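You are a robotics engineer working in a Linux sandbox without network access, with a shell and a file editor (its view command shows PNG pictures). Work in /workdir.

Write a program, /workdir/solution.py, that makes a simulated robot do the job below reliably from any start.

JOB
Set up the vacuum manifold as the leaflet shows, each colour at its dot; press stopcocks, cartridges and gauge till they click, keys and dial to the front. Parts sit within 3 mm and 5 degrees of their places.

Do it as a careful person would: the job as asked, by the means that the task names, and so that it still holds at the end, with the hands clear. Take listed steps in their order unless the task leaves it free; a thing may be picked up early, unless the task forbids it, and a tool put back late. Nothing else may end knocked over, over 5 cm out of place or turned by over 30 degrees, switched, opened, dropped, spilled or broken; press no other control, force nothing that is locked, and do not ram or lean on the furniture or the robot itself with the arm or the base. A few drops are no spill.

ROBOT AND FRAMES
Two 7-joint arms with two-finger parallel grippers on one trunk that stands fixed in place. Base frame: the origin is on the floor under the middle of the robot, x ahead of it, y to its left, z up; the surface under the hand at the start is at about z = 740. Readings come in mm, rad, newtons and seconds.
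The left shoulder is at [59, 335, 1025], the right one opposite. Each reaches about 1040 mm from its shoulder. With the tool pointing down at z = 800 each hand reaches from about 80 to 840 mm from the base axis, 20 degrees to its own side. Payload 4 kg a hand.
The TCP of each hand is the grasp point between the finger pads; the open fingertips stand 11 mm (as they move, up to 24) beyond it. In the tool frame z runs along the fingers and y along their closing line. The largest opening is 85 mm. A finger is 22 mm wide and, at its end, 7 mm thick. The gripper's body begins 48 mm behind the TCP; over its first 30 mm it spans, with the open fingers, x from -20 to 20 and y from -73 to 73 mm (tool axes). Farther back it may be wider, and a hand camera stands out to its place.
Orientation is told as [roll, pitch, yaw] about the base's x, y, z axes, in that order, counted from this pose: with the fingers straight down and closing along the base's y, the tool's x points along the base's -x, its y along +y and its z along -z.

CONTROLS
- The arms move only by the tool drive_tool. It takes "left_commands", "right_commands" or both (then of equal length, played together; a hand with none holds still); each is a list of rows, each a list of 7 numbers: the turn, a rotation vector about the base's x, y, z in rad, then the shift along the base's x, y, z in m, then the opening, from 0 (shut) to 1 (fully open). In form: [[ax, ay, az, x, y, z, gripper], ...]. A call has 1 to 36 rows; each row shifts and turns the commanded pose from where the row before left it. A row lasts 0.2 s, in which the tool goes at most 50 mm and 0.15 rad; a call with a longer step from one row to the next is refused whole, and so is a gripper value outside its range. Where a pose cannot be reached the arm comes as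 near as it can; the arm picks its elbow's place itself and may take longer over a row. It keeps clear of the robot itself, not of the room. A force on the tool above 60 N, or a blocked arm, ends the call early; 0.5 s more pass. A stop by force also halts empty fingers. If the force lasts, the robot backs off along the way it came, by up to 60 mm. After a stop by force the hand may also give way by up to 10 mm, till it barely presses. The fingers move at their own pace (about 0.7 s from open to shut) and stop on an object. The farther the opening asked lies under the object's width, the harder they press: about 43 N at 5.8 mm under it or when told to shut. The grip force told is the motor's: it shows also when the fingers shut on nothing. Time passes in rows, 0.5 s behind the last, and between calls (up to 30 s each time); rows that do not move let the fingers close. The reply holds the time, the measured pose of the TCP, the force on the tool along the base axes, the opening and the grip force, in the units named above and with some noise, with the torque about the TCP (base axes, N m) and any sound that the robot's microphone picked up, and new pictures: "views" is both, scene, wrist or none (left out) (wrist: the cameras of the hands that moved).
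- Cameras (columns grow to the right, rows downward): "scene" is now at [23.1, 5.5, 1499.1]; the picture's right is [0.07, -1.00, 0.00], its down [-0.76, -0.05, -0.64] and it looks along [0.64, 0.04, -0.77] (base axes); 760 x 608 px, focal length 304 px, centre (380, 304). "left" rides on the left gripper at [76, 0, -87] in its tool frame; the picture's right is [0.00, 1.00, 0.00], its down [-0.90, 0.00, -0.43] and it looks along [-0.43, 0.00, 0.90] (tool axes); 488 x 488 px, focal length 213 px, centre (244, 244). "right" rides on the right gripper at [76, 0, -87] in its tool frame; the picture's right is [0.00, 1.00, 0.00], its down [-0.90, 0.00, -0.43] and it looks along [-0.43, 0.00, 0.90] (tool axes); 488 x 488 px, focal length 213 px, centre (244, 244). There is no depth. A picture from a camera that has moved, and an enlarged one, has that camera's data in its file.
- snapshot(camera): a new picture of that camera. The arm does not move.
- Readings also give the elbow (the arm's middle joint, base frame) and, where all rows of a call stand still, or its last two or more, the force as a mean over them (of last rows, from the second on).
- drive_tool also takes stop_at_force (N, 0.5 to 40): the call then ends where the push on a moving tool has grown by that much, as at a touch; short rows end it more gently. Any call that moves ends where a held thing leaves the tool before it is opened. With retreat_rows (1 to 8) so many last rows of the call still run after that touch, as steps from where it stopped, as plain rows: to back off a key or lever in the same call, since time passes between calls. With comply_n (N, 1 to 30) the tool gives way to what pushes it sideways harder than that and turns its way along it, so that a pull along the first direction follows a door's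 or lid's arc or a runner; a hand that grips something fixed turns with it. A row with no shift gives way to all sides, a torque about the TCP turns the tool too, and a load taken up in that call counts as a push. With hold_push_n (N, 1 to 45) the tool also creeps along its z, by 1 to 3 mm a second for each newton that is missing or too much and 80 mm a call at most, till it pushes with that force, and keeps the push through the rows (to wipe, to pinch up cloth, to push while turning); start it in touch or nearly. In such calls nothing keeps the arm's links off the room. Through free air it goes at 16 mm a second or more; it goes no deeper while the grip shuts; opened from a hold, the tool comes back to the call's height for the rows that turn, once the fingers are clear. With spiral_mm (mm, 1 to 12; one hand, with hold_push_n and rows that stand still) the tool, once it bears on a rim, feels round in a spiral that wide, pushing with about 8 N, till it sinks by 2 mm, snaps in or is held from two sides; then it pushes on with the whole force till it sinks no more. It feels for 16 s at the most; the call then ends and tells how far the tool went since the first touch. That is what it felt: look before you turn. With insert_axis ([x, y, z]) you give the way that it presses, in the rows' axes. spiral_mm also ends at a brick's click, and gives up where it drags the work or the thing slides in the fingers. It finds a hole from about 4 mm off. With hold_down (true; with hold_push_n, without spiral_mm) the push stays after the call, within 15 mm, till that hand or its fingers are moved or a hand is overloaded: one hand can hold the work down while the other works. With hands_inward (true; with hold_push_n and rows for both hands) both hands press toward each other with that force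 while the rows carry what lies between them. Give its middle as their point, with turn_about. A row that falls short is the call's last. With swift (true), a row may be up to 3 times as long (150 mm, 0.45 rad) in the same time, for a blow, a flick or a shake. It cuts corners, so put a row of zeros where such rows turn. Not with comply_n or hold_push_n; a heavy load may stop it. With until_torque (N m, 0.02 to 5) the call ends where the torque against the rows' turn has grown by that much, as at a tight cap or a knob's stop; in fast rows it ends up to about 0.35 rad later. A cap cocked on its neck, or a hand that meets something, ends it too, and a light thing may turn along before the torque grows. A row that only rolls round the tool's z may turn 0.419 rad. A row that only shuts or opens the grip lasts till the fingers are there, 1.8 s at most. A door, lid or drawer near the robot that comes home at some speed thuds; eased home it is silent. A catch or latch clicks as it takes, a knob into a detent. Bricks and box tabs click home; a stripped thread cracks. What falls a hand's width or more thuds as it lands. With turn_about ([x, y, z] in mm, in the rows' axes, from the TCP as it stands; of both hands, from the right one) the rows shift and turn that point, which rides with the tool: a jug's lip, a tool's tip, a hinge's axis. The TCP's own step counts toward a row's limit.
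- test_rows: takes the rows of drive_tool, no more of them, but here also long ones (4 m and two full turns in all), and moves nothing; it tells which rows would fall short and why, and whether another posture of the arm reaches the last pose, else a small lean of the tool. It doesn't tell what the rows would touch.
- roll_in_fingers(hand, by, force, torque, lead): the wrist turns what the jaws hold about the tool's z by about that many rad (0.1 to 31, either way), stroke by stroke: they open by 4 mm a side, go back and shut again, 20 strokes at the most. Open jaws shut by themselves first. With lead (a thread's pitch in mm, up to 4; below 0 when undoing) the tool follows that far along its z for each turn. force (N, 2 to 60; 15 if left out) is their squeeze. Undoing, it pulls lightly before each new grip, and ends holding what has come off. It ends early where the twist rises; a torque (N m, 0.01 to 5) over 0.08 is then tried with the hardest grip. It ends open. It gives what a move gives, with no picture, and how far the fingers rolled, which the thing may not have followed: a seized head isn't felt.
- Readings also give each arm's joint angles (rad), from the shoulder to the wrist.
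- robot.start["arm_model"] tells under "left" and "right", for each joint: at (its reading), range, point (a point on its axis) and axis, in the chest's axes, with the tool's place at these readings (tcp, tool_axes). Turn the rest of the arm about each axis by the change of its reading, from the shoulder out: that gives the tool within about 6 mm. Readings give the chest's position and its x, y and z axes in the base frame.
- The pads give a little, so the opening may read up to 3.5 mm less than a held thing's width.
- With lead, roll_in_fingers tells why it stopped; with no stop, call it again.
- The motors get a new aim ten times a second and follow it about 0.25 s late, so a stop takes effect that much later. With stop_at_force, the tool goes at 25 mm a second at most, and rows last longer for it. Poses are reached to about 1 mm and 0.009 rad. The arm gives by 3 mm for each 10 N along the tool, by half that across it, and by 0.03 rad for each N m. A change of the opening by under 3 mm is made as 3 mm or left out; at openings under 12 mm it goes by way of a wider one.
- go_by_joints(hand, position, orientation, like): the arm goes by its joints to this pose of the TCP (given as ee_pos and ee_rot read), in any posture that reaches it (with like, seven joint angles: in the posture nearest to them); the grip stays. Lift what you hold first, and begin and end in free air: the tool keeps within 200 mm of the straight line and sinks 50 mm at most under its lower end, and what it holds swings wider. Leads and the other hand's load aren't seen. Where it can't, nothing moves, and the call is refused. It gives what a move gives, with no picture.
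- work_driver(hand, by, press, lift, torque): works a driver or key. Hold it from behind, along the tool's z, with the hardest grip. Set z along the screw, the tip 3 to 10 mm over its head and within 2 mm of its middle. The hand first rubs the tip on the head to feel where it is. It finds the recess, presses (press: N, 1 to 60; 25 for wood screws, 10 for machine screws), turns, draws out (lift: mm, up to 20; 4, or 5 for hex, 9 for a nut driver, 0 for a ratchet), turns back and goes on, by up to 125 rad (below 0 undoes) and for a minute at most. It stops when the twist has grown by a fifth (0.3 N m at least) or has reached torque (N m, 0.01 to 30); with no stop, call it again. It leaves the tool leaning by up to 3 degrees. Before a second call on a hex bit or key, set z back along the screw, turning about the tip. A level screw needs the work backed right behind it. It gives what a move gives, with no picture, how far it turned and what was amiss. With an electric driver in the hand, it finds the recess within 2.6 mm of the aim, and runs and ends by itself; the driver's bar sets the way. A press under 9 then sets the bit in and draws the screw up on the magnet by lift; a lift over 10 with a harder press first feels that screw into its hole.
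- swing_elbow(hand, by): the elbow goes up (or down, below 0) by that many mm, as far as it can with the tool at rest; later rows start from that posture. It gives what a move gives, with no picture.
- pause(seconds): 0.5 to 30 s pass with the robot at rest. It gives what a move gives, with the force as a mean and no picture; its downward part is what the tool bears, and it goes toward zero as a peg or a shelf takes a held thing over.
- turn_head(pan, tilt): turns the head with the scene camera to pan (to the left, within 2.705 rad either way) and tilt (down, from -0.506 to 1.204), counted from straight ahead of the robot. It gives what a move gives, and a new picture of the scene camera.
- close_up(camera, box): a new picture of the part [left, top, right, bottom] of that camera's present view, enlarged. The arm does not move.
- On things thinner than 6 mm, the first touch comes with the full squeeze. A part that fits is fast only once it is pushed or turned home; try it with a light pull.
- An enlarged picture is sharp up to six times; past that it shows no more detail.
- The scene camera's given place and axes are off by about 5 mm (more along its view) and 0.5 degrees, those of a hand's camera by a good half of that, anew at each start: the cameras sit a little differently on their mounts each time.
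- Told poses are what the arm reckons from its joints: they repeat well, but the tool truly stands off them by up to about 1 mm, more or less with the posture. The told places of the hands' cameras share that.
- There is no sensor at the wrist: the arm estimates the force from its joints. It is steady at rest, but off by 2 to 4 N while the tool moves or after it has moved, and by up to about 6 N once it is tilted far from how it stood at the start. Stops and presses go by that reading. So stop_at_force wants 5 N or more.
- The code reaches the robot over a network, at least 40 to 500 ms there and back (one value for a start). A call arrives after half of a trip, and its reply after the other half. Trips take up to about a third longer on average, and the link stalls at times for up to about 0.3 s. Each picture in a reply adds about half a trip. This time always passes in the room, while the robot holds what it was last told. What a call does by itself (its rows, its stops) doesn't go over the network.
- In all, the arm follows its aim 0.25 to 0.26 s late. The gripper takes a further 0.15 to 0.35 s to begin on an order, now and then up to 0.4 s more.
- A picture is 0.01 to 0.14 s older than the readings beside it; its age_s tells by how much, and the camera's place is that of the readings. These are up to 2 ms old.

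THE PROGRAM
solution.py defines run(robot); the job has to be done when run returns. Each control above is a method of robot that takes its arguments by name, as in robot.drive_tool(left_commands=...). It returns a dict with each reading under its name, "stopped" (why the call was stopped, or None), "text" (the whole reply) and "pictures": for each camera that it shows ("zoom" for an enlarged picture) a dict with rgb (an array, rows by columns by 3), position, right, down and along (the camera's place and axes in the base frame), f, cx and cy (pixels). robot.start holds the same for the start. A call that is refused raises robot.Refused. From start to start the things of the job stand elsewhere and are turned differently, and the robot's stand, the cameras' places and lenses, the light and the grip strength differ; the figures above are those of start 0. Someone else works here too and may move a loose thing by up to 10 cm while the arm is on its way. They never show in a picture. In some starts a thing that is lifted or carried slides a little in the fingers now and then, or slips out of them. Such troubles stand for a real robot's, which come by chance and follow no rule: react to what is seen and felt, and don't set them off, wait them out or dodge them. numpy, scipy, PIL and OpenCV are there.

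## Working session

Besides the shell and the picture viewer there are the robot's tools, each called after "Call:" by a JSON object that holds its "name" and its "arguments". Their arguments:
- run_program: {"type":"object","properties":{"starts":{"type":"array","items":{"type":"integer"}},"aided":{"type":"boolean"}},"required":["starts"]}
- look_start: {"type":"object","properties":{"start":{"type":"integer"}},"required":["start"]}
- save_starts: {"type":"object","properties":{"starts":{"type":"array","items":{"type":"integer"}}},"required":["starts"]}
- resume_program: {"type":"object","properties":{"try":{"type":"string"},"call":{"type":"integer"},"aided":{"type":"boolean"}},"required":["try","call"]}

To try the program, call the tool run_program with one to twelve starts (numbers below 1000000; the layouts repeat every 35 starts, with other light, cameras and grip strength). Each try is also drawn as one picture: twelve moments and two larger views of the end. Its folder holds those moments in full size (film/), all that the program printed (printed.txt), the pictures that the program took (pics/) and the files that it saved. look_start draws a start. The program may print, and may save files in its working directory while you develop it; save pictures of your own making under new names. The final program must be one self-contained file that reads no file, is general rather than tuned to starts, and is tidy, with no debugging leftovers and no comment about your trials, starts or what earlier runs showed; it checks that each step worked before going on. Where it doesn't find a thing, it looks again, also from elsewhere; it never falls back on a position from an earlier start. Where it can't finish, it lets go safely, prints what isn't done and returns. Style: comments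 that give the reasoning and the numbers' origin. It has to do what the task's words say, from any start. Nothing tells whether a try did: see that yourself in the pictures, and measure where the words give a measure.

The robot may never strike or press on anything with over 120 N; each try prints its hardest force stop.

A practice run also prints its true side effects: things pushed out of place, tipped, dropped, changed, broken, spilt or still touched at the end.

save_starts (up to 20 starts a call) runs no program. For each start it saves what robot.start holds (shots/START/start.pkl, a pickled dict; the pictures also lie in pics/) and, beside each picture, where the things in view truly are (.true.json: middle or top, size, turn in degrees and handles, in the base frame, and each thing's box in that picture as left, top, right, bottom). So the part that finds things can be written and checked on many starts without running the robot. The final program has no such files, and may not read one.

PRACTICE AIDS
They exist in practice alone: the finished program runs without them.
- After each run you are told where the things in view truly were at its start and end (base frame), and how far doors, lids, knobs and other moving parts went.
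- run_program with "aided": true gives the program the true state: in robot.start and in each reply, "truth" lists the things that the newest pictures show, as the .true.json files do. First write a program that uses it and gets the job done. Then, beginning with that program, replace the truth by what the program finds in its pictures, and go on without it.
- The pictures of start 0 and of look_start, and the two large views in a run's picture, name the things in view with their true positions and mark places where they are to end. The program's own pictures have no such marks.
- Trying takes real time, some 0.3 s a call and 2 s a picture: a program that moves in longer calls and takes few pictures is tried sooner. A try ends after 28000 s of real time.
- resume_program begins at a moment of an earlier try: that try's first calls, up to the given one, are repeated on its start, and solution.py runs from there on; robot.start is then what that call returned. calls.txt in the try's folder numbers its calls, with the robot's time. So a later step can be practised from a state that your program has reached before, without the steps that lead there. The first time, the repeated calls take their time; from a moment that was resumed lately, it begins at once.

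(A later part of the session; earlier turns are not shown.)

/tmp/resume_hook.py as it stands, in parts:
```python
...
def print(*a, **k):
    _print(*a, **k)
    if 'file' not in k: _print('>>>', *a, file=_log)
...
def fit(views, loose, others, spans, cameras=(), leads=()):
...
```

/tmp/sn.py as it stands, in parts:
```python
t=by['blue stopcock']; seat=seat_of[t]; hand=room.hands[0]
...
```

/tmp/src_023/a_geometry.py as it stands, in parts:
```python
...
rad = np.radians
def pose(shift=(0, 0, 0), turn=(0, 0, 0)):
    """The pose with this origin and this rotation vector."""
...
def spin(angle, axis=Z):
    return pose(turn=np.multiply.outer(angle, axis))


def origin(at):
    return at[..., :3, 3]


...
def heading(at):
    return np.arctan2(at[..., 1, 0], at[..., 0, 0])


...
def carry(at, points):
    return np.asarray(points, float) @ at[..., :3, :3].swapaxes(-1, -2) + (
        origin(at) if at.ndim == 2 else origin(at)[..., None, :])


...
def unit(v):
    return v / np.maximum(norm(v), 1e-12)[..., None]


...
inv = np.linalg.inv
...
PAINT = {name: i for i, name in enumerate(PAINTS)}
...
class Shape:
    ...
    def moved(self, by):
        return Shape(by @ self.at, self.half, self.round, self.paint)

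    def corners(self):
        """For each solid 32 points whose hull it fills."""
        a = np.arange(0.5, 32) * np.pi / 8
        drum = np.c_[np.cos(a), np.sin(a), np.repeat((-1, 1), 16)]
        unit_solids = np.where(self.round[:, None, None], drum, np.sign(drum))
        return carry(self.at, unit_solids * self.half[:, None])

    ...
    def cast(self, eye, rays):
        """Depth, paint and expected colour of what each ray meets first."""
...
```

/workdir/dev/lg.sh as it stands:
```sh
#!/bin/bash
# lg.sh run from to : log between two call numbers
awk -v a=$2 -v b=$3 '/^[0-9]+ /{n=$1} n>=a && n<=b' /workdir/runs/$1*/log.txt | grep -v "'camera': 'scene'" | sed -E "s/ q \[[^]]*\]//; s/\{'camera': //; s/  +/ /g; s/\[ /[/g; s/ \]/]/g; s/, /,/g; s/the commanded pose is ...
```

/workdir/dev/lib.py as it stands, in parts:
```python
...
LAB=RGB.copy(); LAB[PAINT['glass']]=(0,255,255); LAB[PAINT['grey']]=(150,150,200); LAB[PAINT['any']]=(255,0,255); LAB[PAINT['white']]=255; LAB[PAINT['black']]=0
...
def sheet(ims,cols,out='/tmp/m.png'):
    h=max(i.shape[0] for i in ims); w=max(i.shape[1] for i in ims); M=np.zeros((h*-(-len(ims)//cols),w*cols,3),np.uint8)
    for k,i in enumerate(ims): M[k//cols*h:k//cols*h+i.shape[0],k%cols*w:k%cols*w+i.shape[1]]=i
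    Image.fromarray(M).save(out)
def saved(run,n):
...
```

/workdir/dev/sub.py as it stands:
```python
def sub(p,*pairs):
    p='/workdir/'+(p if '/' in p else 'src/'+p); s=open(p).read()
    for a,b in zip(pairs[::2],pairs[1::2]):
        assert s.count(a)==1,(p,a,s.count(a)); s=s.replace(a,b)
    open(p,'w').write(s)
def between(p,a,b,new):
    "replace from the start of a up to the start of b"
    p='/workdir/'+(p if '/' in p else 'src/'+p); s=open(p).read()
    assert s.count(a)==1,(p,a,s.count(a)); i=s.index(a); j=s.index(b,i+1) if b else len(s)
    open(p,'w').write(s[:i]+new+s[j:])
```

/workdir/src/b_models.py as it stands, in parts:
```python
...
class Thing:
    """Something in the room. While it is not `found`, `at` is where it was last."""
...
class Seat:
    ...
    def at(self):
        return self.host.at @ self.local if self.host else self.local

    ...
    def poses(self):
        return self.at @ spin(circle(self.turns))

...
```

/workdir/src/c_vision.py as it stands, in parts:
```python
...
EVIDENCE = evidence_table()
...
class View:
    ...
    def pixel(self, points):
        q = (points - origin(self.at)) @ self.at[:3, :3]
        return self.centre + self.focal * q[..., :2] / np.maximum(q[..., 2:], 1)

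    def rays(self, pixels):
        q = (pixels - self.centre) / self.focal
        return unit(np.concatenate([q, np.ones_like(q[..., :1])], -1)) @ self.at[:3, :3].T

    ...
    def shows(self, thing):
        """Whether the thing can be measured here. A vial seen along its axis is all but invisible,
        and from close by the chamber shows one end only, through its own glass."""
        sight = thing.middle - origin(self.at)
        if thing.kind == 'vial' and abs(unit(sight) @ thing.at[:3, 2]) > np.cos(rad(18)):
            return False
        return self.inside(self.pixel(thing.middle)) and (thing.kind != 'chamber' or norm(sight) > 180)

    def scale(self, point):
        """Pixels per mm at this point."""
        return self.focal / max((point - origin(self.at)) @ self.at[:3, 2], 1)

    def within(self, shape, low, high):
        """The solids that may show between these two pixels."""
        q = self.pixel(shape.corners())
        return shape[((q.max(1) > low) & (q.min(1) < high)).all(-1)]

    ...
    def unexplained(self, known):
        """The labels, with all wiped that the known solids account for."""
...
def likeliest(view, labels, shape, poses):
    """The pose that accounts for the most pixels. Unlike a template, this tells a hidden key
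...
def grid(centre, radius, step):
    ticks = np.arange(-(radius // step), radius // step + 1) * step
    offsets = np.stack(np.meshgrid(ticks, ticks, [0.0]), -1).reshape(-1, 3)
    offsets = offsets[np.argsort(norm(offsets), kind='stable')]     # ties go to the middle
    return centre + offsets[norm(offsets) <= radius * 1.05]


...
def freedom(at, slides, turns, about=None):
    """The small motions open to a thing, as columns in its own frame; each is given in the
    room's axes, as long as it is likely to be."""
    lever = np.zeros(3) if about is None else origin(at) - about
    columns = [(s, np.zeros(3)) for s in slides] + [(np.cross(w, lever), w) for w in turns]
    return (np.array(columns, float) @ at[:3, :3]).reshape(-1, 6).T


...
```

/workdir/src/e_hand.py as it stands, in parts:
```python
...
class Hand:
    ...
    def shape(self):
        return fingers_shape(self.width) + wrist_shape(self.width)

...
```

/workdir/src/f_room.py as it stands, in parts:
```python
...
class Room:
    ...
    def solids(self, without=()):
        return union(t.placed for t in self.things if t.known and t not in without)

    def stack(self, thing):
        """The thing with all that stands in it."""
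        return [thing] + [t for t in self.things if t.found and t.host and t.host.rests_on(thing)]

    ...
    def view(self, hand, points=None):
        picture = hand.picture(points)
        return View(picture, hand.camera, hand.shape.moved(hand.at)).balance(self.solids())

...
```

Call:
{"name": "resume_program", "arguments": {"try": "025_start8", "call": 370, "aided": true}}

```text
start 8: the program ran to its end; ended at 711 s after 19 calls; force stops 0; side effects: none; picture: runs/026_start8/film.png
truly, at the start (base frame, mm): manifold base middle [454.0, 194.0, 759.0], turned 169.0 degrees; red catch vial middle [730.0, 114.0, 766.0], turned 107.0 degrees; yellow catch vial middle [702.0, 152.0, 766.0], turned 110.0 degrees; green catch vial middle [692.0, 290.0, 766.0], turned 169.0 degrees; blue catch vial middle [677.0, 18.0, 766.0], turned -108.0 degrees; black catch vial middle [713.0, -34.0, 766.0], turned -150.0 degrees; glass chamber middle [441.0, 464.0, 775.0], turned -53.0 degrees; manifold top plate middle [687.0, 598.0, 754.0], turned 123.0 degrees; red luer stopcock middle [411.0, -62.0, 765.0], turned -80.0 degrees; red silica cartridge middle [571.0, -139.0, 780.0], turned -75.0 degrees; yellow luer stopcock middle [426.0, -145.0, 765.0], turned -80.0 degrees; yellow silica cartridge middle [549.0, -58.0, 780.0], turned -75.0 degrees; green luer stopcock middle [403.0, -21.0, 765.0], turned -80.0 degrees; green silica cartridge middle [538.0, -17.0, 780.0], turned -75.0 degrees; blue luer stopcock middle [434.0, -186.0, 765.0], turned -80.0 degrees; blue silica cartridge middle [528.0, 24.0, 780.0], turned -75.0 degrees
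truly, at the end (base frame, mm): manifold base middle [454.0, 194.0, 759.0], turned 169.0 degrees; glass chamber middle [463.0, 193.0, 789.0], turned -11.0 degrees; manifold top plate middle [463.0, 193.0, 833.0], turned 170.0 degrees; red luer stopcock middle [550.0, 182.0, 854.0], turned 170.0 degrees; red silica cartridge middle [571.0, -139.0, 780.0], turned -75.0 degrees; yellow luer stopcock middle [517.0, 188.0, 854.0], turned 170.0 degrees; yellow silica cartridge middle [549.0, -58.0, 780.0], turned -75.0 degrees; green luer stopcock middle [483.0, 194.0, 854.0], turned 170.0 degrees; green silica cartridge middle [538.0, -17.0, 780.0], turned -75.0 degrees; blue luer stopcock middle [451.0, 200.0, 854.0], turned 151.0 degrees; blue silica cartridge middle [528.0, 24.0, 780.0], turned -75.0 degrees; black luer stopcock middle [416.0, 206.0, 854.0], turned 170.0 degrees; black silica cartridge middle [560.0, -98.0, 780.0], turned -75.0 degrees; vacuum gauge middle [446.0, -229.0, 780.0], turned -80.0 degrees; cartridge block middle [549.0, -58.0, 748.0], turned -75.0 degrees; stopcock block middle [426.0, -119.0, 748.0], turned -80.0 degrees
```

```bash
cd /workdir; cat runs/026_start8/printed.txt; dev/lg.sh 026_start8 0 1000; ls runs/026_start8/ov
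```

```text
6.000000000000001 (13.6,18.5)
371 t696 l drive 21 [-1. -5.8 -4.6] at [447.8,194.2,908.9] F [0.2,1.3,-1.5] w 18.1 0.1
372 close_up 'left','box': [158,177,320,339]}
373 t698 l drive 1 [-0.1 0.9 0.6] at [447.6,195.1,908.8] F [0.0,0.8,-2.4] w 18.1 0.0
374 t700 l drive 7 [0. 0. -34.3] at [447.7,195.7,874.7] F [-0.5,2.2,-2.1] w 18.1 0.1
375 t700 l drive 1 [-0. -0.6 -0.2] at [447.9,195.8,874.8] F [-0.5,2.1,-2.0] w 18.1 0.0
376 t701 l drive 1 [-0.2 -0.7 -0.3] at [447.2,194.6,874.9] F [-0.4,1.6,-1.0] w 18.1 0.1
377 t702 l drive 1 [0. 0. 0.] at [447.7,194.1,875.1] F [0.6,0.7,1.7] w 13.2 39.9
378 close_up 'left','box': [158,207,320,369]}
379 t704 l drive 3 [0.1 0. 0.] at [447.7,193.8,875.1] F [1.3,0.9,2.3] w 13.2 39.7
torque [-0.08 0.04 -0.2] -106.20303598714996
380 t705 l drive 3 [0.1 0. 0.] at [448.1,194.2,875.0] F [2.6,0.1,1.0] w 13.2 39.8
torque [0. 0.04 -0.23] -102.07773986220803
381 t707 l drive 3 [0.1 0. 0.] at [448.2,193.8,875.0] F [2.7,0.7,1.2] w 13.7 39.6
torque [-0.08 -0.1 -0.52] -97.78055639872687
382 t708 l drive 3 [0.1 0. 0.] at [448.7,193.4,874.9] F [3.0,0.5,-0.1] w 14.1 40.0
torque [-0.21 -0.13 -0.57] -93.42607715573263
383 close_up 'left','box': [155,206,317,368]}
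384 t709 l drive 1 [0. 0. 0.] at [447.2,194.4,873.7] F [0.0,0.8,-0.6] w 18.5 0.3
385 t711 l drive 4 [0. 0. 40.] at [448.1,193.9,914.7] F [-0.4,0.8,-3.7] w 18.5 0.0
386 close_up 'left','box': [155,173,317,335]}
372.jpg
372.pkl
378.jpg
378.pkl
383.jpg
383.pkl
386.jpg
386.pkl
```

```bash
cd /workdir; cp -r src /tmp/src_025; cat > /tmp/e.py <<'EOF'
exec(open('/workdir/dev/sub.py').read())
between('c_vision.py','def likeliest(','def grid(','''def support(view, labels, shape, poses):
    """For each pose, the area (mm2) of the picture that speaks for it, less that which speaks
    against it. Unlike a template, this tells a hidden key from one that shows."""
    q = view.pixel(carry(poses, shape.corners().reshape(-1, 3))).reshape(-1, 2)
    cell = np.ptp(q, axis=0).prod() / (60 * view.scale(origin(poses[0]))) ** 2
    q = np.stack(np.meshgrid(*np.linspace(q.min(0), q.max(0), 60).T), -1).reshape(-1, 2)
    q = np.clip(q, 0, view.size - 1).astype(int)
    paints = np.array([shape.moved(at).cast(origin(view.at), view.rays(q))[1] for at in poses])
    return cell * (EVIDENCE[paints, labels[q[:, 1], q[:, 0]]] * (paints != PAINT['table'])).sum(1)


''')
EOF
cat dev/sub.py; python3 /tmp/e.py; grep -n "def support" -A3 src/c_vision.py; grep -c "stopcock q" runs/02[2-5]*/log.txt
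```

```text
def sub(p,*pairs):
    p='/workdir/'+(p if '/' in p else 'src/'+p); s=open(p).read()
    for a,b in zip(pairs[::2],pairs[1::2]):
        assert s.count(a)==1,(p,a,s.count(a)); s=s.replace(a,b)
    open(p,'w').write(s)
def between(p,a,b,new):
    "replace from the start of a up to the start of b"
    p='/workdir/'+(p if '/' in p else 'src/'+p); s=open(p).read()
    assert s.count(a)==1,(p,a,s.count(a)); i=s.index(a); j=s.index(b,i+1) if b else len(s)
    open(p,'w').write(s[:i]+new+s[j:])
198:def support(view, labels, shape, poses):
199-    """For each pose, the area (mm2) of the picture that speaks for it, less that which speaks
200-    against it. Unlike a template, this tells a hidden key from one that shows."""
201-    q = view.pixel(carry(poses, shape.corners().reshape(-1, 3))).reshape(-1, 2)
runs/022_start0/log.txt:45
runs/022_start1/log.txt:46
runs/022_start2/log.txt:36
runs/022_start3/log.txt:0
runs/023_start17/log.txt:0
runs/023_start3/log.txt:53
runs/023_start4/log.txt:63
runs/023_start7/log.txt:53
runs/023_start8/log.txt:17
runs/023_start9/log.txt:59
runs/025_start8/log.txt:58
```

```bash
cd /workdir; cat > dev/tkey.py <<'EOF'
import sys; sys.path.insert(0,'/workdir/dev')
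from lib import *
import re,time
def cases(run):
    n=None; seen=set(); step=''
    for l in open(f'/workdir/runs/{run}/log.txt'):
        if m:=re.match(r'(\d+) ',l): n=int(m[1])
        if l.startswith('=='): step=l.split()[1]
        if (m:=re.match(r'\s+fit (\w+ stopcock) q(\S+) .* at \[(.*?)\] (\S+) \| err .* yaw (\S+) tilt \d+/(\d+)',l)) and n not in seen and n>60 and int(m[6])<3 and float(m[2])>.45:
            seen.add(n); yield n,step,m[1],np.array(m[3].split(),float),float(m[4]),float(m[4])-float(m[5])
if __name__=='__main__':
  for run in sys.argv[1:]:
    for n,step,name,p,h,true in cases(run):
        view,room=saved(run,n); t=room.by[name]; t.at=pose(p,rad(true)*Z); t.found=True
        labels=view.unexplained(room.solids([t]))
        a=np.arange(-60,60)*3
        s=support(view,labels,t.shape,t.at@spin(rad(a)))
        far=s[abs(a)>20].max()
        e=unit(carry(inv(t.at),origin(view.at)))
        print(run[1:3],run[9:],n,step[:6],name[:6],f'best {a[s.argmax()]:4d} over true {s.max()-s[60]:4.1f} true over far {s[60]-far:5.1f} over 9: {s[60]-s[57]:4.1f} {s[60]-s[63]:4.1f}  cam az {np.degrees(np.arctan2(e[0],-e[1])):4.0f} slant {np.degrees(np.arccos(e[2])):.0f}')
EOF
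time python3 dev/tkey.py 025_start8 023_start9 023_start4
```

```text
25 8 213 plan red st best    0 over true  0.0 true over far  18.7 over 9: 19.2 21.3  cam az  176 slant 25
25 8 215 plan red st best    0 over true  0.0 true over far  21.1 over 9: 25.1 21.6  cam az -180 slant 26
25 8 221 plan red st best    0 over true  0.0 true over far   5.1 over 9: 15.7 14.8  cam az -180 slant 32
25 8 229 feel red st best    0 over true  0.0 true over far   1.8 over 9: 16.6 17.1  cam az -178 slant 32
25 8 243 check red st best   -3 over true  2.9 true over far  20.8 over 9:  7.5  4.6  cam az  -96 slant 34
25 8 245 plan green  best    0 over true  0.0 true over far   4.8 over 9: 18.3 13.5  cam az  176 slant 25
25 8 247 plan green  best    0 over true  0.0 true over far  16.3 over 9: 26.0 18.9  cam az -180 slant 26
25 8 251 plan green  best -129 over true  5.1 true over far  -5.1 over 9: 15.3 11.6  cam az -179 slant 32
25 8 257 feel green  best -126 over true  8.3 true over far  -8.3 over 9: 15.3 12.0  cam az -179 slant 32
25 8 269 check green  best    0 over true  0.0 true over far  20.0 over 9:  7.1  8.3  cam az  -97 slant 34
25 8 271 plan yellow best    0 over true  0.0 true over far  52.9 over 9: 28.4 26.4  cam az -120 slant 22
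25 8 273 plan yellow best    0 over true  0.0 true over far  20.2 over 9: 23.7 22.9  cam az  178 slant 26
25 8 277 plan yellow best    0 over true  0.0 true over far  12.1 over 9: 15.8 15.3  cam az  178 slant 32
25 8 284 feel yellow best -132 over true  0.9 true over far  -0.9 over 9: 17.6 15.8  cam az  178 slant 32
25 8 292 check yellow best    3 over true  1.2 true over far  24.6 over 9: 14.2  4.2  cam az  -95 slant 34
25 8 322 plan blue s best -180 over true 12.6 true over far -12.6 over 9: 10.6  2.5  cam az  153 slant 28
25 8 324 plan blue s best    0 over true  0.0 true over far  35.3 over 9: 14.4 13.5  cam az  -91 slant 27
25 8 330 plan blue s best  -15 over true  0.4 true over far   2.2 over 9:  0.0 12.0  cam az  -91 slant 30
25 8 338 feel blue s best  -30 over true  0.0 true over far   0.0 over 9:  0.0  2.2  cam az  -92 slant 30
25 8 345 plan blue s best    0 over true  0.0 true over far  13.5 over 9:  6.1  8.7  cam az  180 slant 24
25 8 347 plan blue s best    0 over true  0.0 true over far  20.7 over 9: 11.4 11.4  cam az  177 slant 26
25 8 352 plan blue s best -126 over true  3.2 true over far  -3.2 over 9:  5.6  5.6  cam az  180 slant 32
25 8 359 feel blue s best -114 over true  1.2 true over far  -1.2 over 9:  6.5 13.5  cam az -162 slant 31
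25 8 370 check blue s best  -12 over true  2.9 true over far   5.8 over 9: -1.7  9.6  cam az  -78 slant 34
23 9 184 plan green  best    0 over true  0.0 true over far  39.9 over 9: 17.1 18.5  cam az -108 slant 20
23 9 186 plan green  best    0 over true  0.0 true over far  25.2 over 9: 19.4 18.6  cam az  178 slant 19
23 9 191 plan green  best    0 over true  0.0 true over far   0.9 over 9: 11.8 12.3  cam az -179 slant 23
23 9 194 approa green  best -180 over true 15.6 true over far -15.6 over 9:  6.6  4.7  cam az -179 slant 23
23 9 198 approa green  best -180 over true  6.6 true over far  -6.6 over 9: 14.2  8.0  cam az -177 slant 23
23 9 205 check green  best    0 over true  0.0 true over far  29.3 over 9: 18.7 15.8  cam az -151 slant 23
23 9 207 plan red st best    0 over true  0.0 true over far  49.2 over 9: 22.9 26.8  cam az -108 slant 20
23 9 209 plan red st best    0 over true  0.0 true over far  29.2 over 9: 22.2 20.8  cam az -179 slant 19
23 9 213 plan red st best    0 over true  0.0 true over far  14.7 over 9: 18.9 26.0  cam az -179 slant 23
23 9 216 approa red st best   -3 over true  0.5 true over far  15.6 over 9: 19.4 28.4  cam az -180 slant 23
23 9 219 approa red st best    0 over true  0.0 true over far  14.6 over 9: 21.7 26.5  cam az -178 slant 23
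23 9 226 check red st best    3 over true  0.5 true over far  40.2 over 9: 18.0 15.2  cam az   54 slant 27
23 9 252 plan yellow best    0 over true  0.0 true over far  26.4 over 9: 24.5 22.6  cam az  160 slant 25
23 9 255 plan yellow best    0 over true  0.0 true over far 110.2 over 9: 39.4 39.1  cam az    0 slant 54
23 9 261 plan yellow best    0 over true  0.0 true over far 113.7 over 9: 51.2 49.8  cam az    1 slant 64
23 9 266 approa yellow best    0 over true  0.0 true over far 141.0 over 9: 92.3 44.5  cam az    2 slant 65
23 9 270 approa yellow best    0 over true  0.0 true over far 117.4 over 9: 83.4 42.9  cam az    2 slant 65
23 9 284 check yellow best    6 over true  1.8 true over far   1.4 over 9:  6.9 -0.9  cam az   -3 slant 27
23 9 286 plan blue s best    0 over true  0.0 true over far  46.9 over 9: 18.3 26.1  cam az  -88 slant 39
23 9 288 plan blue s best    0 over true  0.0 true over far  47.6 over 9:  9.5 23.1  cam az  -75 slant 47
23 9 296 plan blue s best   -3 over true  9.3 true over far  19.9 over 9: -5.6 16.5  cam az  -75 slant 58
23 9 299 approa blue s best   -9 over true  9.2 true over far   5.6 over 9: -9.2 13.0  cam az  -75 slant 58
23 9 302 approa blue s best   -3 over true  6.0 true over far   9.5 over 9: -4.2 14.1  cam az  -74 slant 58
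23 9 311 plan blue s best    0 over true  0.0 true over far  30.4 over 9: 11.6 17.9  cam az -109 slant 19
23 9 313 plan blue s best    0 over true  0.0 true over far  22.1 over 9: 15.1 18.6  cam az -179 slant 19
23 9 316 plan blue s best    0 over true  0.0 true over far   3.1 over 9: 19.9 14.9  cam az -178 slant 24
23 9 319 approa blue s best -129 over true 20.1 true over far -20.1 over 9:  5.9  3.8  cam az -179 slant 24
23 9 322 approa blue s best    0 over true  0.0 true over far   2.8 over 9: 22.5 11.8  cam az -177 slant 23
23 9 334 check blue s best    3 over true  0.5 true over far  18.3 over 9: 18.3  6.3  cam az -153 slant 22
23 4 188 plan red st best    0 over true  0.0 true over far  16.5 over 9: 20.0 21.3  cam az  177 slant 23
23 4 190 plan red st best    0 over true  0.0 true over far  14.4 over 9: 16.2 21.0  cam az  179 slant 26
23 4 196 plan red st best    0 over true  0.0 true over far   9.2 over 9: 12.4 19.8  cam az  177 slant 32
23 4 199 approa red st best -135 over true  3.7 true over far  -3.7 over 9: 12.5 18.9  cam az  177 slant 31
23 4 202 approa red st best -135 over true  4.2 true over far  -4.2 over 9: 12.5 18.5  cam az  177 slant 31
23 4 218 check red st best    0 over true  0.0 true over far  34.8 over 9: 12.4 13.3  cam az   58 slant 26
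23 4 220 plan green  best    0 over true  0.0 true over far   7.0 over 9:  7.8 10.4  cam az  178 slant 24
23 4 222 plan green  best   -3 over true  0.4 true over far  15.3 over 9: 14.9 22.3  cam az  178 slant 26
23 4 225 plan green  best  126 over true  2.8 true over far  -2.8 over 9: 16.1 13.8  cam az -180 slant 31
23 4 228 approa green  best -132 over true 17.0 true over far -17.0 over 9:  6.9  4.6  cam az  179 slant 32
23 4 230 approa green  best  132 over true 18.0 true over far -18.0 over 9:  6.4  2.8  cam az  180 slant 32
23 4 250 check green  best    0 over true  0.0 true over far  37.8 over 9: 13.4  9.7  cam az   55 slant 27
23 4 274 plan yellow best   -3 over true  1.5 true over far  54.4 over 9: 26.7 27.7  cam az -120 slant 24
23 4 276 plan yellow best    0 over true  0.0 true over far  27.9 over 9: 18.6 19.5  cam az -177 slant 20
23 4 281 plan yellow best    0 over true  0.0 true over far  20.3 over 9: 19.4 24.1  cam az  177 slant 24
23 4 284 approa yellow best    0 over true  0.0 true over far  18.4 over 9: 26.4 26.4  cam az  178 slant 24
23 4 287 approa yellow best    0 over true  0.0 true over far  12.8 over 9: 22.7 22.2  cam az  178 slant 24
23 4 300 check yellow best    3 over true  1.4 true over far  36.8 over 9: 14.3 13.8  cam az   57 slant 27
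23 4 303 plan blue s best   -3 over true  2.1 true over far  19.1 over 9:  4.2  9.5  cam az  -85 slant 25
23 4 305 plan blue s best    0 over true  0.0 true over far  28.2 over 9: 10.9 16.0  cam az  -90 slant 25
23 4 312 plan blue s best  -12 over true  4.3 true over far  -3.0 over 9: -4.3 15.1  cam az  -91 slant 34
23 4 331 plan blue s best    0 over true  0.0 true over far  29.6 over 9: 14.8 12.2  cam az  143 slant 23
23 4 333 plan blue s best    0 over true  0.0 true over far  21.9 over 9: 22.7 10.1  cam az  145 slant 26
23 4 338 plan blue s best    0 over true  0.0 true over far  17.8 over 9: 10.0  9.6  cam az  146 slant 24
23 4 340 plan blue s best    0 over true  0.0 true over far  24.1 over 9: 21.9 11.4  cam az  146 slant 25
23 4 346 plan blue s best    3 over true  0.4 true over far  20.8 over 9: 12.2  8.2  cam az  145 slant 24
23 4 348 plan blue s best    0 over true  0.0 true over far  25.0 over 9: 23.7 11.4  cam az  143 slant 26
23 4 353 plan blue s best   -3 over true  1.7 true over far  20.9 over 9:  3.5 10.9  cam az  138 slant 23
23 4 355 plan blue s best   -3 over true  0.4 true over far  26.3 over 9: 14.5 16.6  cam az  138 slant 26
23 4 360 plan blue s best    0 over true  0.0 true over far  27.4 over 9:  7.4 16.5  cam az  141 slant 23
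23 4 362 plan blue s best   -3 over true  1.8 true over far  26.7 over 9:  7.0 16.6  cam az  135 slant 26
real	0m46.326s
user	0m44.815s
sys	0m0.529s
```

```bash
cd /workdir; cat > /tmp/e.py <<'EOF'
exec(open('/workdir/dev/sub.py').read())
between('c_vision.py','def support(','def grid(','''def support(view, labels, thing, poses):
    """For each pose, the area (mm2) that has the thing's colour where it should, less that which
    has not. Unlike a template, this tells a hidden key from one that shows."""
    q = view.pixel(carry(poses, thing.shape.corners().reshape(-1, 3))).reshape(-1, 2)
    cell = np.ptp(q, axis=0).prod() / (60 * view.scale(origin(poses[0]))) ** 2
    q = np.stack(np.meshgrid(*np.linspace(q.min(0), q.max(0), 60).T), -1).reshape(-1, 2)
    q = np.clip(q, 0, view.size - 1).astype(int)
    paints = np.array([thing.shape.moved(at).cast(origin(view.at), view.rays(q))[1] for at in poses])
    return cell * (paints == PAINT[thing.colour]) @ EVIDENCE[PAINT[thing.colour], labels[q[:, 1], q[:, 0]]]


''')
sub('dev/tkey.py','t.shape,t.at@','t,t.at@',r'''(\S+) \| err .* yaw (\S+) tilt \d+/(\d+)',l)) and n not in seen and n>60 and int(m[6])<3''',r'''(\S+) (?:\| err .* yaw (\S+) tilt \d+/(\d+))?',l)) and n not in seen and n>60 and int(m[6] or 0)<3''','float(m[4])-float(m[5])','float(m[4])-float(m[5] or 0)',
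"        print(run[1:3]","        if abs(a[s.argmax()])>3 or s[60]-far<4 or min(s[60]-s[57],s[60]-s[63])<3: print(run[1:3]")
EOF
python3 /tmp/e.py; time python3 dev/tkey.py 025_start8 023_start9 023_start4 023_start3 023_start7 022_start1 022_start0
```

```text
25 8 292 check yellow best    3 over true  1.7 true over far  25.4 over 9: 14.2  2.9  cam az  -95 slant 34
25 8 294 plan black  best -180 over true  9.2 true over far  -9.2 over 9:  7.4  3.0  cam az  177 slant 29
25 8 300 plan black  best  -36 over true  5.2 true over far  -5.2 over 9:  0.2  0.0  cam az  180 slant 38
25 8 308 feel black  best -153 over true 23.9 true over far -23.9 over 9:  4.9  4.7  cam az -180 slant 38
25 8 319 check black  best   -3 over true  0.0 true over far   1.5 over 9:  1.2  0.0  cam az  -99 slant 34
25 8 322 plan blue s best -180 over true 12.6 true over far -12.6 over 9: 10.6  2.5  cam az  153 slant 28
25 8 330 plan blue s best  -15 over true  0.4 true over far   2.2 over 9:  0.0 12.0  cam az  -91 slant 30
25 8 338 feel blue s best  -30 over true  0.0 true over far   0.0 over 9:  0.0  1.3  cam az  -92 slant 30
25 8 370 check blue s best  -12 over true  2.9 true over far   5.8 over 9: -1.7  7.1  cam az  -78 slant 34
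23 9 191 plan green  best    0 over true  0.0 true over far   1.9 over 9: 11.8 12.3  cam az -179 slant 23
23 9 194 approa green  best -180 over true 15.6 true over far -15.6 over 9:  6.6  4.7  cam az -179 slant 23
23 9 198 approa green  best -180 over true  6.6 true over far  -6.6 over 9: 14.2  8.0  cam az -177 slant 23
23 9 231 plan black  best -180 over true  2.4 true over far  -2.4 over 9:  8.7  5.4  cam az -180 slant 20
23 9 235 plan black  best -180 over true  4.3 true over far  -4.3 over 9: 15.2  6.6  cam az -180 slant 25
23 9 242 approa black  best  -45 over true  0.4 true over far  -0.4 over 9: 13.5 13.6  cam az -178 slant 25
23 9 250 check black  best  132 over true  0.6 true over far  -0.6 over 9:  0.0  0.0  cam az   -4 slant 26
23 9 284 check yellow best    6 over true  0.5 true over far   1.8 over 9:  9.7  2.3  cam az   -3 slant 27
23 9 296 plan blue s best   -3 over true  6.5 true over far  26.1 over 9: -1.8 14.1  cam az  -75 slant 58
23 9 299 approa blue s best   -9 over true  6.3 true over far  10.2 over 9: -6.3 10.2  cam az  -75 slant 58
23 9 302 approa blue s best   -3 over true  4.2 true over far  13.7 over 9: -1.4 10.9  cam az  -74 slant 58
23 9 319 approa blue s best -165 over true 17.8 true over far -17.8 over 9:  5.9  3.8  cam az -179 slant 24
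23 9 322 approa blue s best    0 over true  0.0 true over far   2.8 over 9: 22.5 11.8  cam az -177 slant 23
23 4 228 approa green  best -180 over true  6.4 true over far  -6.4 over 9:  6.9  4.6  cam az  179 slant 32
23 4 230 approa green  best -180 over true  7.4 true over far  -7.4 over 9:  6.4  2.8  cam az  180 slant 32
23 4 252 plan black  best   -3 over true  5.4 true over far  22.2 over 9:  1.0 15.8  cam az -121 slant 24
23 4 254 plan black  best    0 over true  0.0 true over far   3.2 over 9:  6.1  3.6  cam az  179 slant 20
23 4 261 approa black  best   -3 over true  0.9 true over far   0.1 over 9: 12.8 14.0  cam az  179 slant 24
23 4 312 plan blue s best   -6 over true  3.0 true over far  -1.3 over 9: -2.6 15.1  cam az  -91 slant 34
23 3 242 plan green  best -180 over true  9.9 true over far  -9.9 over 9:  0.0  0.0  cam az  178 slant 24
23 3 250 approa green  best -180 over true  2.7 true over far  -2.7 over 9:  8.7  7.3  cam az  179 slant 32
23 3 254 approa green  best -180 over true  0.0 true over far   0.0 over 9: 12.4  8.2  cam az  179 slant 32
23 3 273 plan black  best -180 over true 12.1 true over far -12.1 over 9:  1.3 -0.9  cam az  177 slant 24
23 3 275 plan black  best -180 over true  9.1 true over far  -9.1 over 9:  7.5  5.2  cam az  180 slant 26
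23 3 278 plan black  best -156 over true  9.3 true over far  -9.3 over 9:  5.1  4.3  cam az  179 slant 32
23 3 281 approa black  best -153 over true 11.3 true over far -11.3 over 9:  9.2  7.9  cam az  179 slant 31
23 3 284 approa black  best -159 over true  6.6 true over far  -6.6 over 9:  8.6  8.2  cam az  179 slant 31
23 3 292 check black  best -147 over true  2.1 true over far  -2.1 over 9:  0.0  0.0  cam az   53 slant 29
23 3 322 plan blue s best   -6 over true  5.0 true over far  28.8 over 9:  0.6 23.0  cam az  -87 slant 39
23 3 329 plan blue s best   -3 over true  2.5 true over far  10.0 over 9:  1.4 14.2  cam az  -93 slant 59
23 3 332 approa blue s best  -21 over true  4.2 true over far  -4.2 over 9: -2.5 11.3  cam az  -93 slant 59
23 3 336 approa blue s best  -21 over true  4.2 true over far  -4.2 over 9: -2.8 12.7  cam az  -94 slant 59
23 3 345 plan blue s best -180 over true  1.7 true over far  -1.7 over 9:  3.9  0.4  cam az  171 slant 24
23 3 353 approa blue s best -132 over true  4.4 true over far  -4.4 over 9:  6.2  5.3  cam az  179 slant 32
23 3 355 approa blue s best -180 over true  2.3 true over far  -2.3 over 9:  7.3  8.3  cam az  179 slant 32
23 7 185 plan green  best -180 over true  9.8 true over far  -9.8 over 9:  9.4  6.1  cam az  178 slant 25
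23 7 238 approa black  best    6 over true  0.9 true over far  26.0 over 9: 19.3  2.2  cam az   -5 slant 38
23 7 242 approa black  best  -21 over true  2.4 true over far  -2.4 over 9:  6.2  5.3  cam az   -6 slant 39
23 7 260 plan yellow best    0 over true  0.0 true over far   3.7 over 9: 10.8 12.8  cam az  176 slant 31
23 7 262 plan yellow best   -3 over true  0.8 true over far   1.6 over 9:  0.4  1.6  cam az  178 slant 41
23 7 266 plan yellow best   18 over true  0.8 true over far  -0.8 over 9:  0.0  0.0  cam az  176 slant 50
23 7 297 plan blue s best   -3 over true  0.9 true over far   2.2 over 9:  0.4 17.3  cam az  -94 slant 33
22 1 181 plan green  best -180 over true  5.5 true over far  -5.5 over 9:  5.5  5.5  cam az  180 slant 32
22 1 207 plan red st best    0 over true  0.0 true over far   3.0 over 9: 10.7 12.4  cam az -180 slant 29
22 1 215 plan red st best    0 over true  0.0 true over far   3.1 over 9:  5.7  6.1  cam az  179 slant 38
22 1 218 approa red st best    0 over true  0.0 true over far   3.5 over 9:  5.2  5.2  cam az  178 slant 38
22 1 221 approa red st best    0 over true  0.0 true over far   3.1 over 9:  6.6  5.2  cam az  179 slant 38
22 1 242 plan black  best -180 over true 18.0 true over far -18.0 over 9:  1.7 -0.4  cam az  180 slant 29
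22 1 244 plan black  best -180 over true  8.4 true over far  -8.4 over 9:  6.5  3.9  cam az -179 slant 31
22 1 248 plan black  best  147 over true  9.6 true over far  -9.6 over 9:  0.0  0.0  cam az -180 slant 38
22 1 251 approa black  best -150 over true 13.9 true over far -13.9 over 9:  1.3  1.3  cam az  180 slant 38
22 1 255 approa black  best -153 over true 13.5 true over far -13.5 over 9:  0.9  0.4  cam az  180 slant 38
22 1 275 check black  best -123 over true  0.0 true over far   0.0 over 9:  0.0  0.0  cam az    3 slant 28
22 1 325 approa blue s best   -3 over true  0.6 true over far   9.3 over 9:  1.0  6.4  cam az  -87 slant 44
22 0 257 plan black  best -180 over true 10.3 true over far -10.3 over 9: -0.4  1.3  cam az  178 slant 28
22 0 259 plan black  best -180 over true  7.7 true over far  -7.7 over 9:  6.8  2.3  cam az  179 slant 32
22 0 264 plan black  best -156 over true  9.6 true over far  -9.6 over 9:  2.2  0.9  cam az -180 slant 38
22 0 268 approa black  best  162 over true 27.7 true over far -27.7 over 9:  4.1  3.5  cam az -179 slant 39
22 0 271 approa black  best  150 over true 26.9 true over far -26.9 over 9:  2.2  2.2  cam az  179 slant 38
22 0 289 check black  best -180 over true  0.0 true over far   0.0 over 9:  0.0  0.0  cam az   74 slant 26
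real	1m54.870s
user	1m50.689s
sys	0m1.048s
```

```bash
cd /workdir; cat > /tmp/t.py <<'EOF'
import sys; sys.path.insert(0,'/workdir/dev')
from lib import *
ims=[];ls=[]
for run,n,name in [('025_start8',308,'black'),('025_start8',319,'black'),('023_start9',194,'green'),('022_start0',268,'black'),('022_start1',275,'black')]:
    view,room=saved(run,n); t=room.by[name+' stopcock']
    lab=view.unexplained(room.solids([t]))
    c=view.pixel(t.middle).astype(int); c=np.clip(c,150,488-150); sl=np.s_[c[1]-150:c[1]+150,c[0]-150:c[0]+150]
    ims.append(np.clip(view.rgb,0,255).astype(np.uint8)[sl]); ls.append(LAB[lab].astype(np.uint8)[sl])
sheet(ims+ls,5)
EOF
python3 /tmp/t.py
```

```text
(no output)
```

View /tmp/m.png

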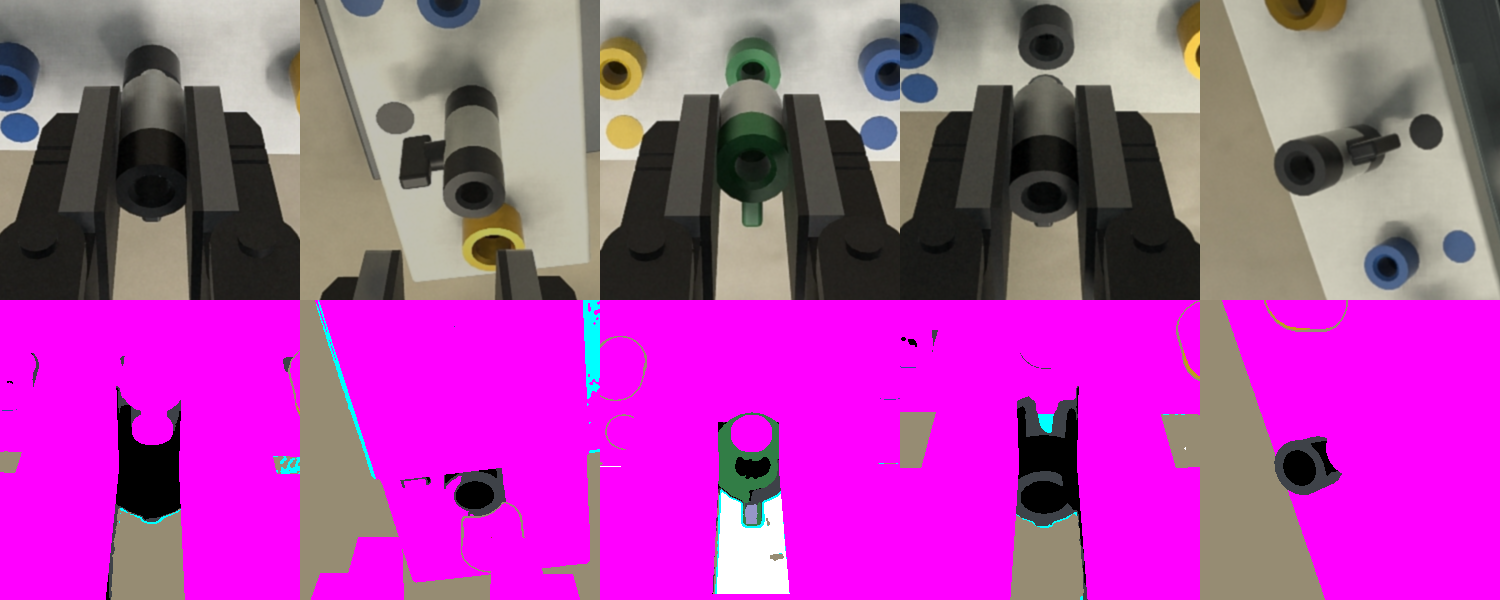

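```bash
cd /workdir; cat > /tmp/t.py <<'EOF'
import sys; sys.path.insert(0,'/workdir/dev')
from tkey import *
def scan(view,room,t,a):
    others=room.solids([t])+t.shape[:-2].moved(t.at)
    others=view.within(others,0,view.size)
    out=[]
    span=int(np.clip(1.3*view.scale(t.middle),3,30))
    for y in a:
        key=Thing('key',t.shape[-2:],at=t.at@spin(rad(y)))
        s=fit([view],{key:freedom(key.at,0.4*np.eye(3),[rad(4)*Z])},others,(span,3))[key]
        out.append((np.degrees(heading(inv(t.at)@key.at)),s))
    return np.array(out)
for run in sys.argv[1:]:
    for n,step,name,p,h,true in cases(run):
        view,room=saved(run,n); t=room.by[name]; t.at=pose(p,rad(true)*Z); t.found=True
        t0=time.time(); r=scan(view,room,t,np.arange(-5,6)*8); near=abs(r[:,0])<4
        e=unit(carry(inv(t.at),origin(view.at)))
        print(run[1:3],run[9:],n,step[:6],name[:6],f'best {r[r[:,1].argmax(),0]:5.1f} own {r[5,0]:4.1f} q{r[5,1]:.2f} near {r[near,1].max(initial=0):.2f} far {r[~near,1].max():.2f}  az {np.degrees(np.arctan2(e[0],-e[1])):4.0f} slant {np.degrees(np.arccos(e[2])):.0f}')
print(time.time()-t0)
EOF
time python3 /tmp/t.py 025_start8 023_start9
```

```text
25 8 213 plan red st best  -0.8 own  0.8 q0.70 near 0.70 far 0.10  az  176 slant 25
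25 8 215 plan red st best   0.6 own  0.6 q1.00 near 1.00 far 0.31  az -180 slant 26
25 8 221 plan red st best   0.2 own  0.2 q1.00 near 1.00 far 0.31  az -180 slant 32
25 8 229 feel red st best   0.3 own  0.3 q1.00 near 1.00 far 0.69  az -178 slant 32
25 8 243 check red st best   2.5 own  0.8 q0.66 near 0.73 far 0.55  az  -96 slant 34
25 8 245 plan green  best  -1.2 own  0.6 q0.70 near 0.70 far 0.50  az  176 slant 25
25 8 247 plan green  best   0.9 own  0.9 q1.00 near 1.00 far 0.53  az -180 slant 26
25 8 251 plan green  best   0.7 own  0.7 q1.00 near 1.00 far 0.54  az -179 slant 32
25 8 257 feel green  best   0.2 own  0.2 q1.00 near 1.00 far 0.30  az -179 slant 32
25 8 269 check green  best   2.0 own  0.5 q0.68 near 0.72 far 0.50  az  -97 slant 34
25 8 271 plan yellow best  -0.5 own -0.5 q0.85 near 0.85 far 0.62  az -120 slant 22
25 8 273 plan yellow best   0.7 own  0.7 q1.00 near 1.00 far 0.27  az  178 slant 26
25 8 277 plan yellow best  -0.3 own -0.3 q1.00 near 1.00 far 0.37  az  178 slant 32
25 8 284 feel yellow best   0.3 own  0.3 q1.00 near 1.00 far 0.29  az  178 slant 32
25 8 292 check yellow best   1.7 own  1.7 q0.78 near 0.78 far 0.55  az  -95 slant 34
25 8 294 plan black  best   0.1 own  0.1 q0.50 near 0.50 far 0.10  az  177 slant 29
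25 8 296 plan black  best  -0.1 own -0.1 q1.00 near 1.00 far 0.21  az  179 slant 32
25 8 300 plan black  best   0.0 own  0.0 q0.60 near 0.60 far 0.45  az  180 slant 38
25 8 308 feel black  best   0.2 own  0.2 q0.60 near 0.60 far 0.45  az -180 slant 38
25 8 319 check black  best  -0.5 own -0.5 q0.59 near 0.59 far 0.58  az  -99 slant 34
25 8 322 plan blue s best   0.9 own  0.9 q1.00 near 1.00 far 0.18  az  153 slant 28
25 8 324 plan blue s best  -0.2 own -0.2 q0.95 near 0.95 far 0.40  az  -91 slant 27
25 8 330 plan blue s best   1.8 own  1.8 q1.00 near 1.00 far 0.50  az  -91 slant 30
25 8 338 feel blue s best   1.1 own  1.1 q1.00 near 1.00 far 0.20  az  -92 slant 30
25 8 345 plan blue s best  -1.1 own  0.1 q0.70 near 0.70 far 0.08  az  180 slant 24
25 8 347 plan blue s best  -0.2 own -0.2 q1.00 near 1.00 far 0.25  az  177 slant 26
25 8 352 plan blue s best   0.8 own  0.8 q1.00 near 1.00 far 0.31  az  180 slant 32
25 8 359 feel blue s best   2.4 own  2.4 q0.67 near 0.67 far 0.23  az -162 slant 31
25 8 370 check blue s best   3.4 own  2.3 q0.75 near 0.82 far 0.47  az  -78 slant 34
23 9 184 plan green  best  -4.2 own -2.2 q0.79 near 0.79 far 0.86  az -108 slant 20
23 9 186 plan green  best   0.1 own  0.1 q1.00 near 1.00 far 0.53  az  178 slant 19
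23 9 191 plan green  best  -0.2 own -0.2 q1.00 near 1.00 far 0.35  az -179 slant 23
23 9 194 approa green  best  -0.8 own -0.8 q1.00 near 1.00 far 0.20  az -179 slant 23
23 9 198 approa green  best  -0.0 own -0.0 q1.00 near 1.00 far 0.20  az -177 slant 23
23 9 205 check green  best   1.0 own  1.0 q0.88 near 0.88 far 0.29  az -151 slant 23
23 9 207 plan red st best  -2.8 own -0.9 q0.71 near 0.79 far 0.50  az -108 slant 20
23 9 209 plan red st best   0.1 own  0.1 q1.00 near 1.00 far 0.59  az -179 slant 19
23 9 213 plan red st best  -0.3 own -0.3 q1.00 near 1.00 far 0.26  az -179 slant 23
23 9 216 approa red st best  -0.8 own -0.8 q1.00 near 1.00 far 0.21  az -180 slant 23
23 9 219 approa red st best  -0.9 own -0.9 q1.00 near 1.00 far 0.21  az -178 slant 23
23 9 226 check red st best  -0.8 own -0.8 q0.80 near 0.80 far 0.73  az   54 slant 27
23 9 229 plan black  best   1.7 own -0.2 q0.71 near 0.77 far 0.20  az -111 slant 21
23 9 231 plan black  best  -0.2 own -0.2 q1.00 near 1.00 far 0.24  az -180 slant 20
23 9 235 plan black  best  -0.4 own -0.4 q1.00 near 1.00 far 0.37  az -180 slant 25
23 9 238 approa black  best   0.2 own  0.2 q1.00 near 1.00 far 0.28  az -179 slant 25
23 9 242 approa black  best  -0.2 own -0.2 q1.00 near 1.00 far 0.28  az -178 slant 25
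23 9 250 check black  best  -0.9 own -0.9 q0.73 near 0.73 far 0.30  az   -4 slant 26
23 9 252 plan yellow best  -2.0 own -0.8 q0.70 near 0.70 far 0.14  az  160 slant 25
23 9 255 plan yellow best  -0.2 own -0.2 q0.67 near 0.67 far 0.24  az    0 slant 54
23 9 261 plan yellow best  -2.5 own -2.5 q0.41 near 0.41 far 0.18  az    1 slant 64
23 9 266 approa yellow best  -0.5 own -0.5 q0.58 near 0.58 far 0.31  az    2 slant 65
23 9 270 approa yellow best   0.2 own  0.2 q0.53 near 0.53 far 0.48  az    2 slant 65
23 9 284 check yellow best   1.6 own  1.6 q0.79 near 0.79 far 0.25  az   -3 slant 27
23 9 286 plan blue s best  -4.0 own -1.5 q0.89 near 0.89 far 0.89  az  -88 slant 39
23 9 288 plan blue s best   0.7 own  0.7 q0.79 near 0.79 far 0.65  az  -75 slant 47
23 9 296 plan blue s best -10.6 own -3.2 q0.49 near 0.49 far 0.53  az  -75 slant 58
23 9 299 approa blue s best  -1.3 own -1.3 q0.69 near 0.69 far 0.62  az  -75 slant 58
23 9 302 approa blue s best  -0.8 own -0.8 q0.75 near 0.75 far 0.50  az  -74 slant 58
23 9 311 plan blue s best   1.6 own -0.8 q0.85 near 0.87 far 0.36  az -109 slant 19
23 9 313 plan blue s best   0.0 own  0.0 q1.00 near 1.00 far 0.47  az -179 slant 19
23 9 316 plan blue s best  -0.1 own -0.1 q1.00 near 1.00 far 0.35  az -178 slant 24
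23 9 319 approa blue s best  -0.6 own -0.6 q1.00 near 1.00 far 0.22  az -179 slant 24
23 9 322 approa blue s best   0.2 own  0.2 q1.00 near 1.00 far 0.25  az -177 slant 23
23 9 334 check blue s best   0.7 own  0.7 q0.87 near 0.87 far 0.29  az -153 slant 22
0.0762929916381836
real	0m8.469s
user	0m8.231s
sys	0m0.349s
```

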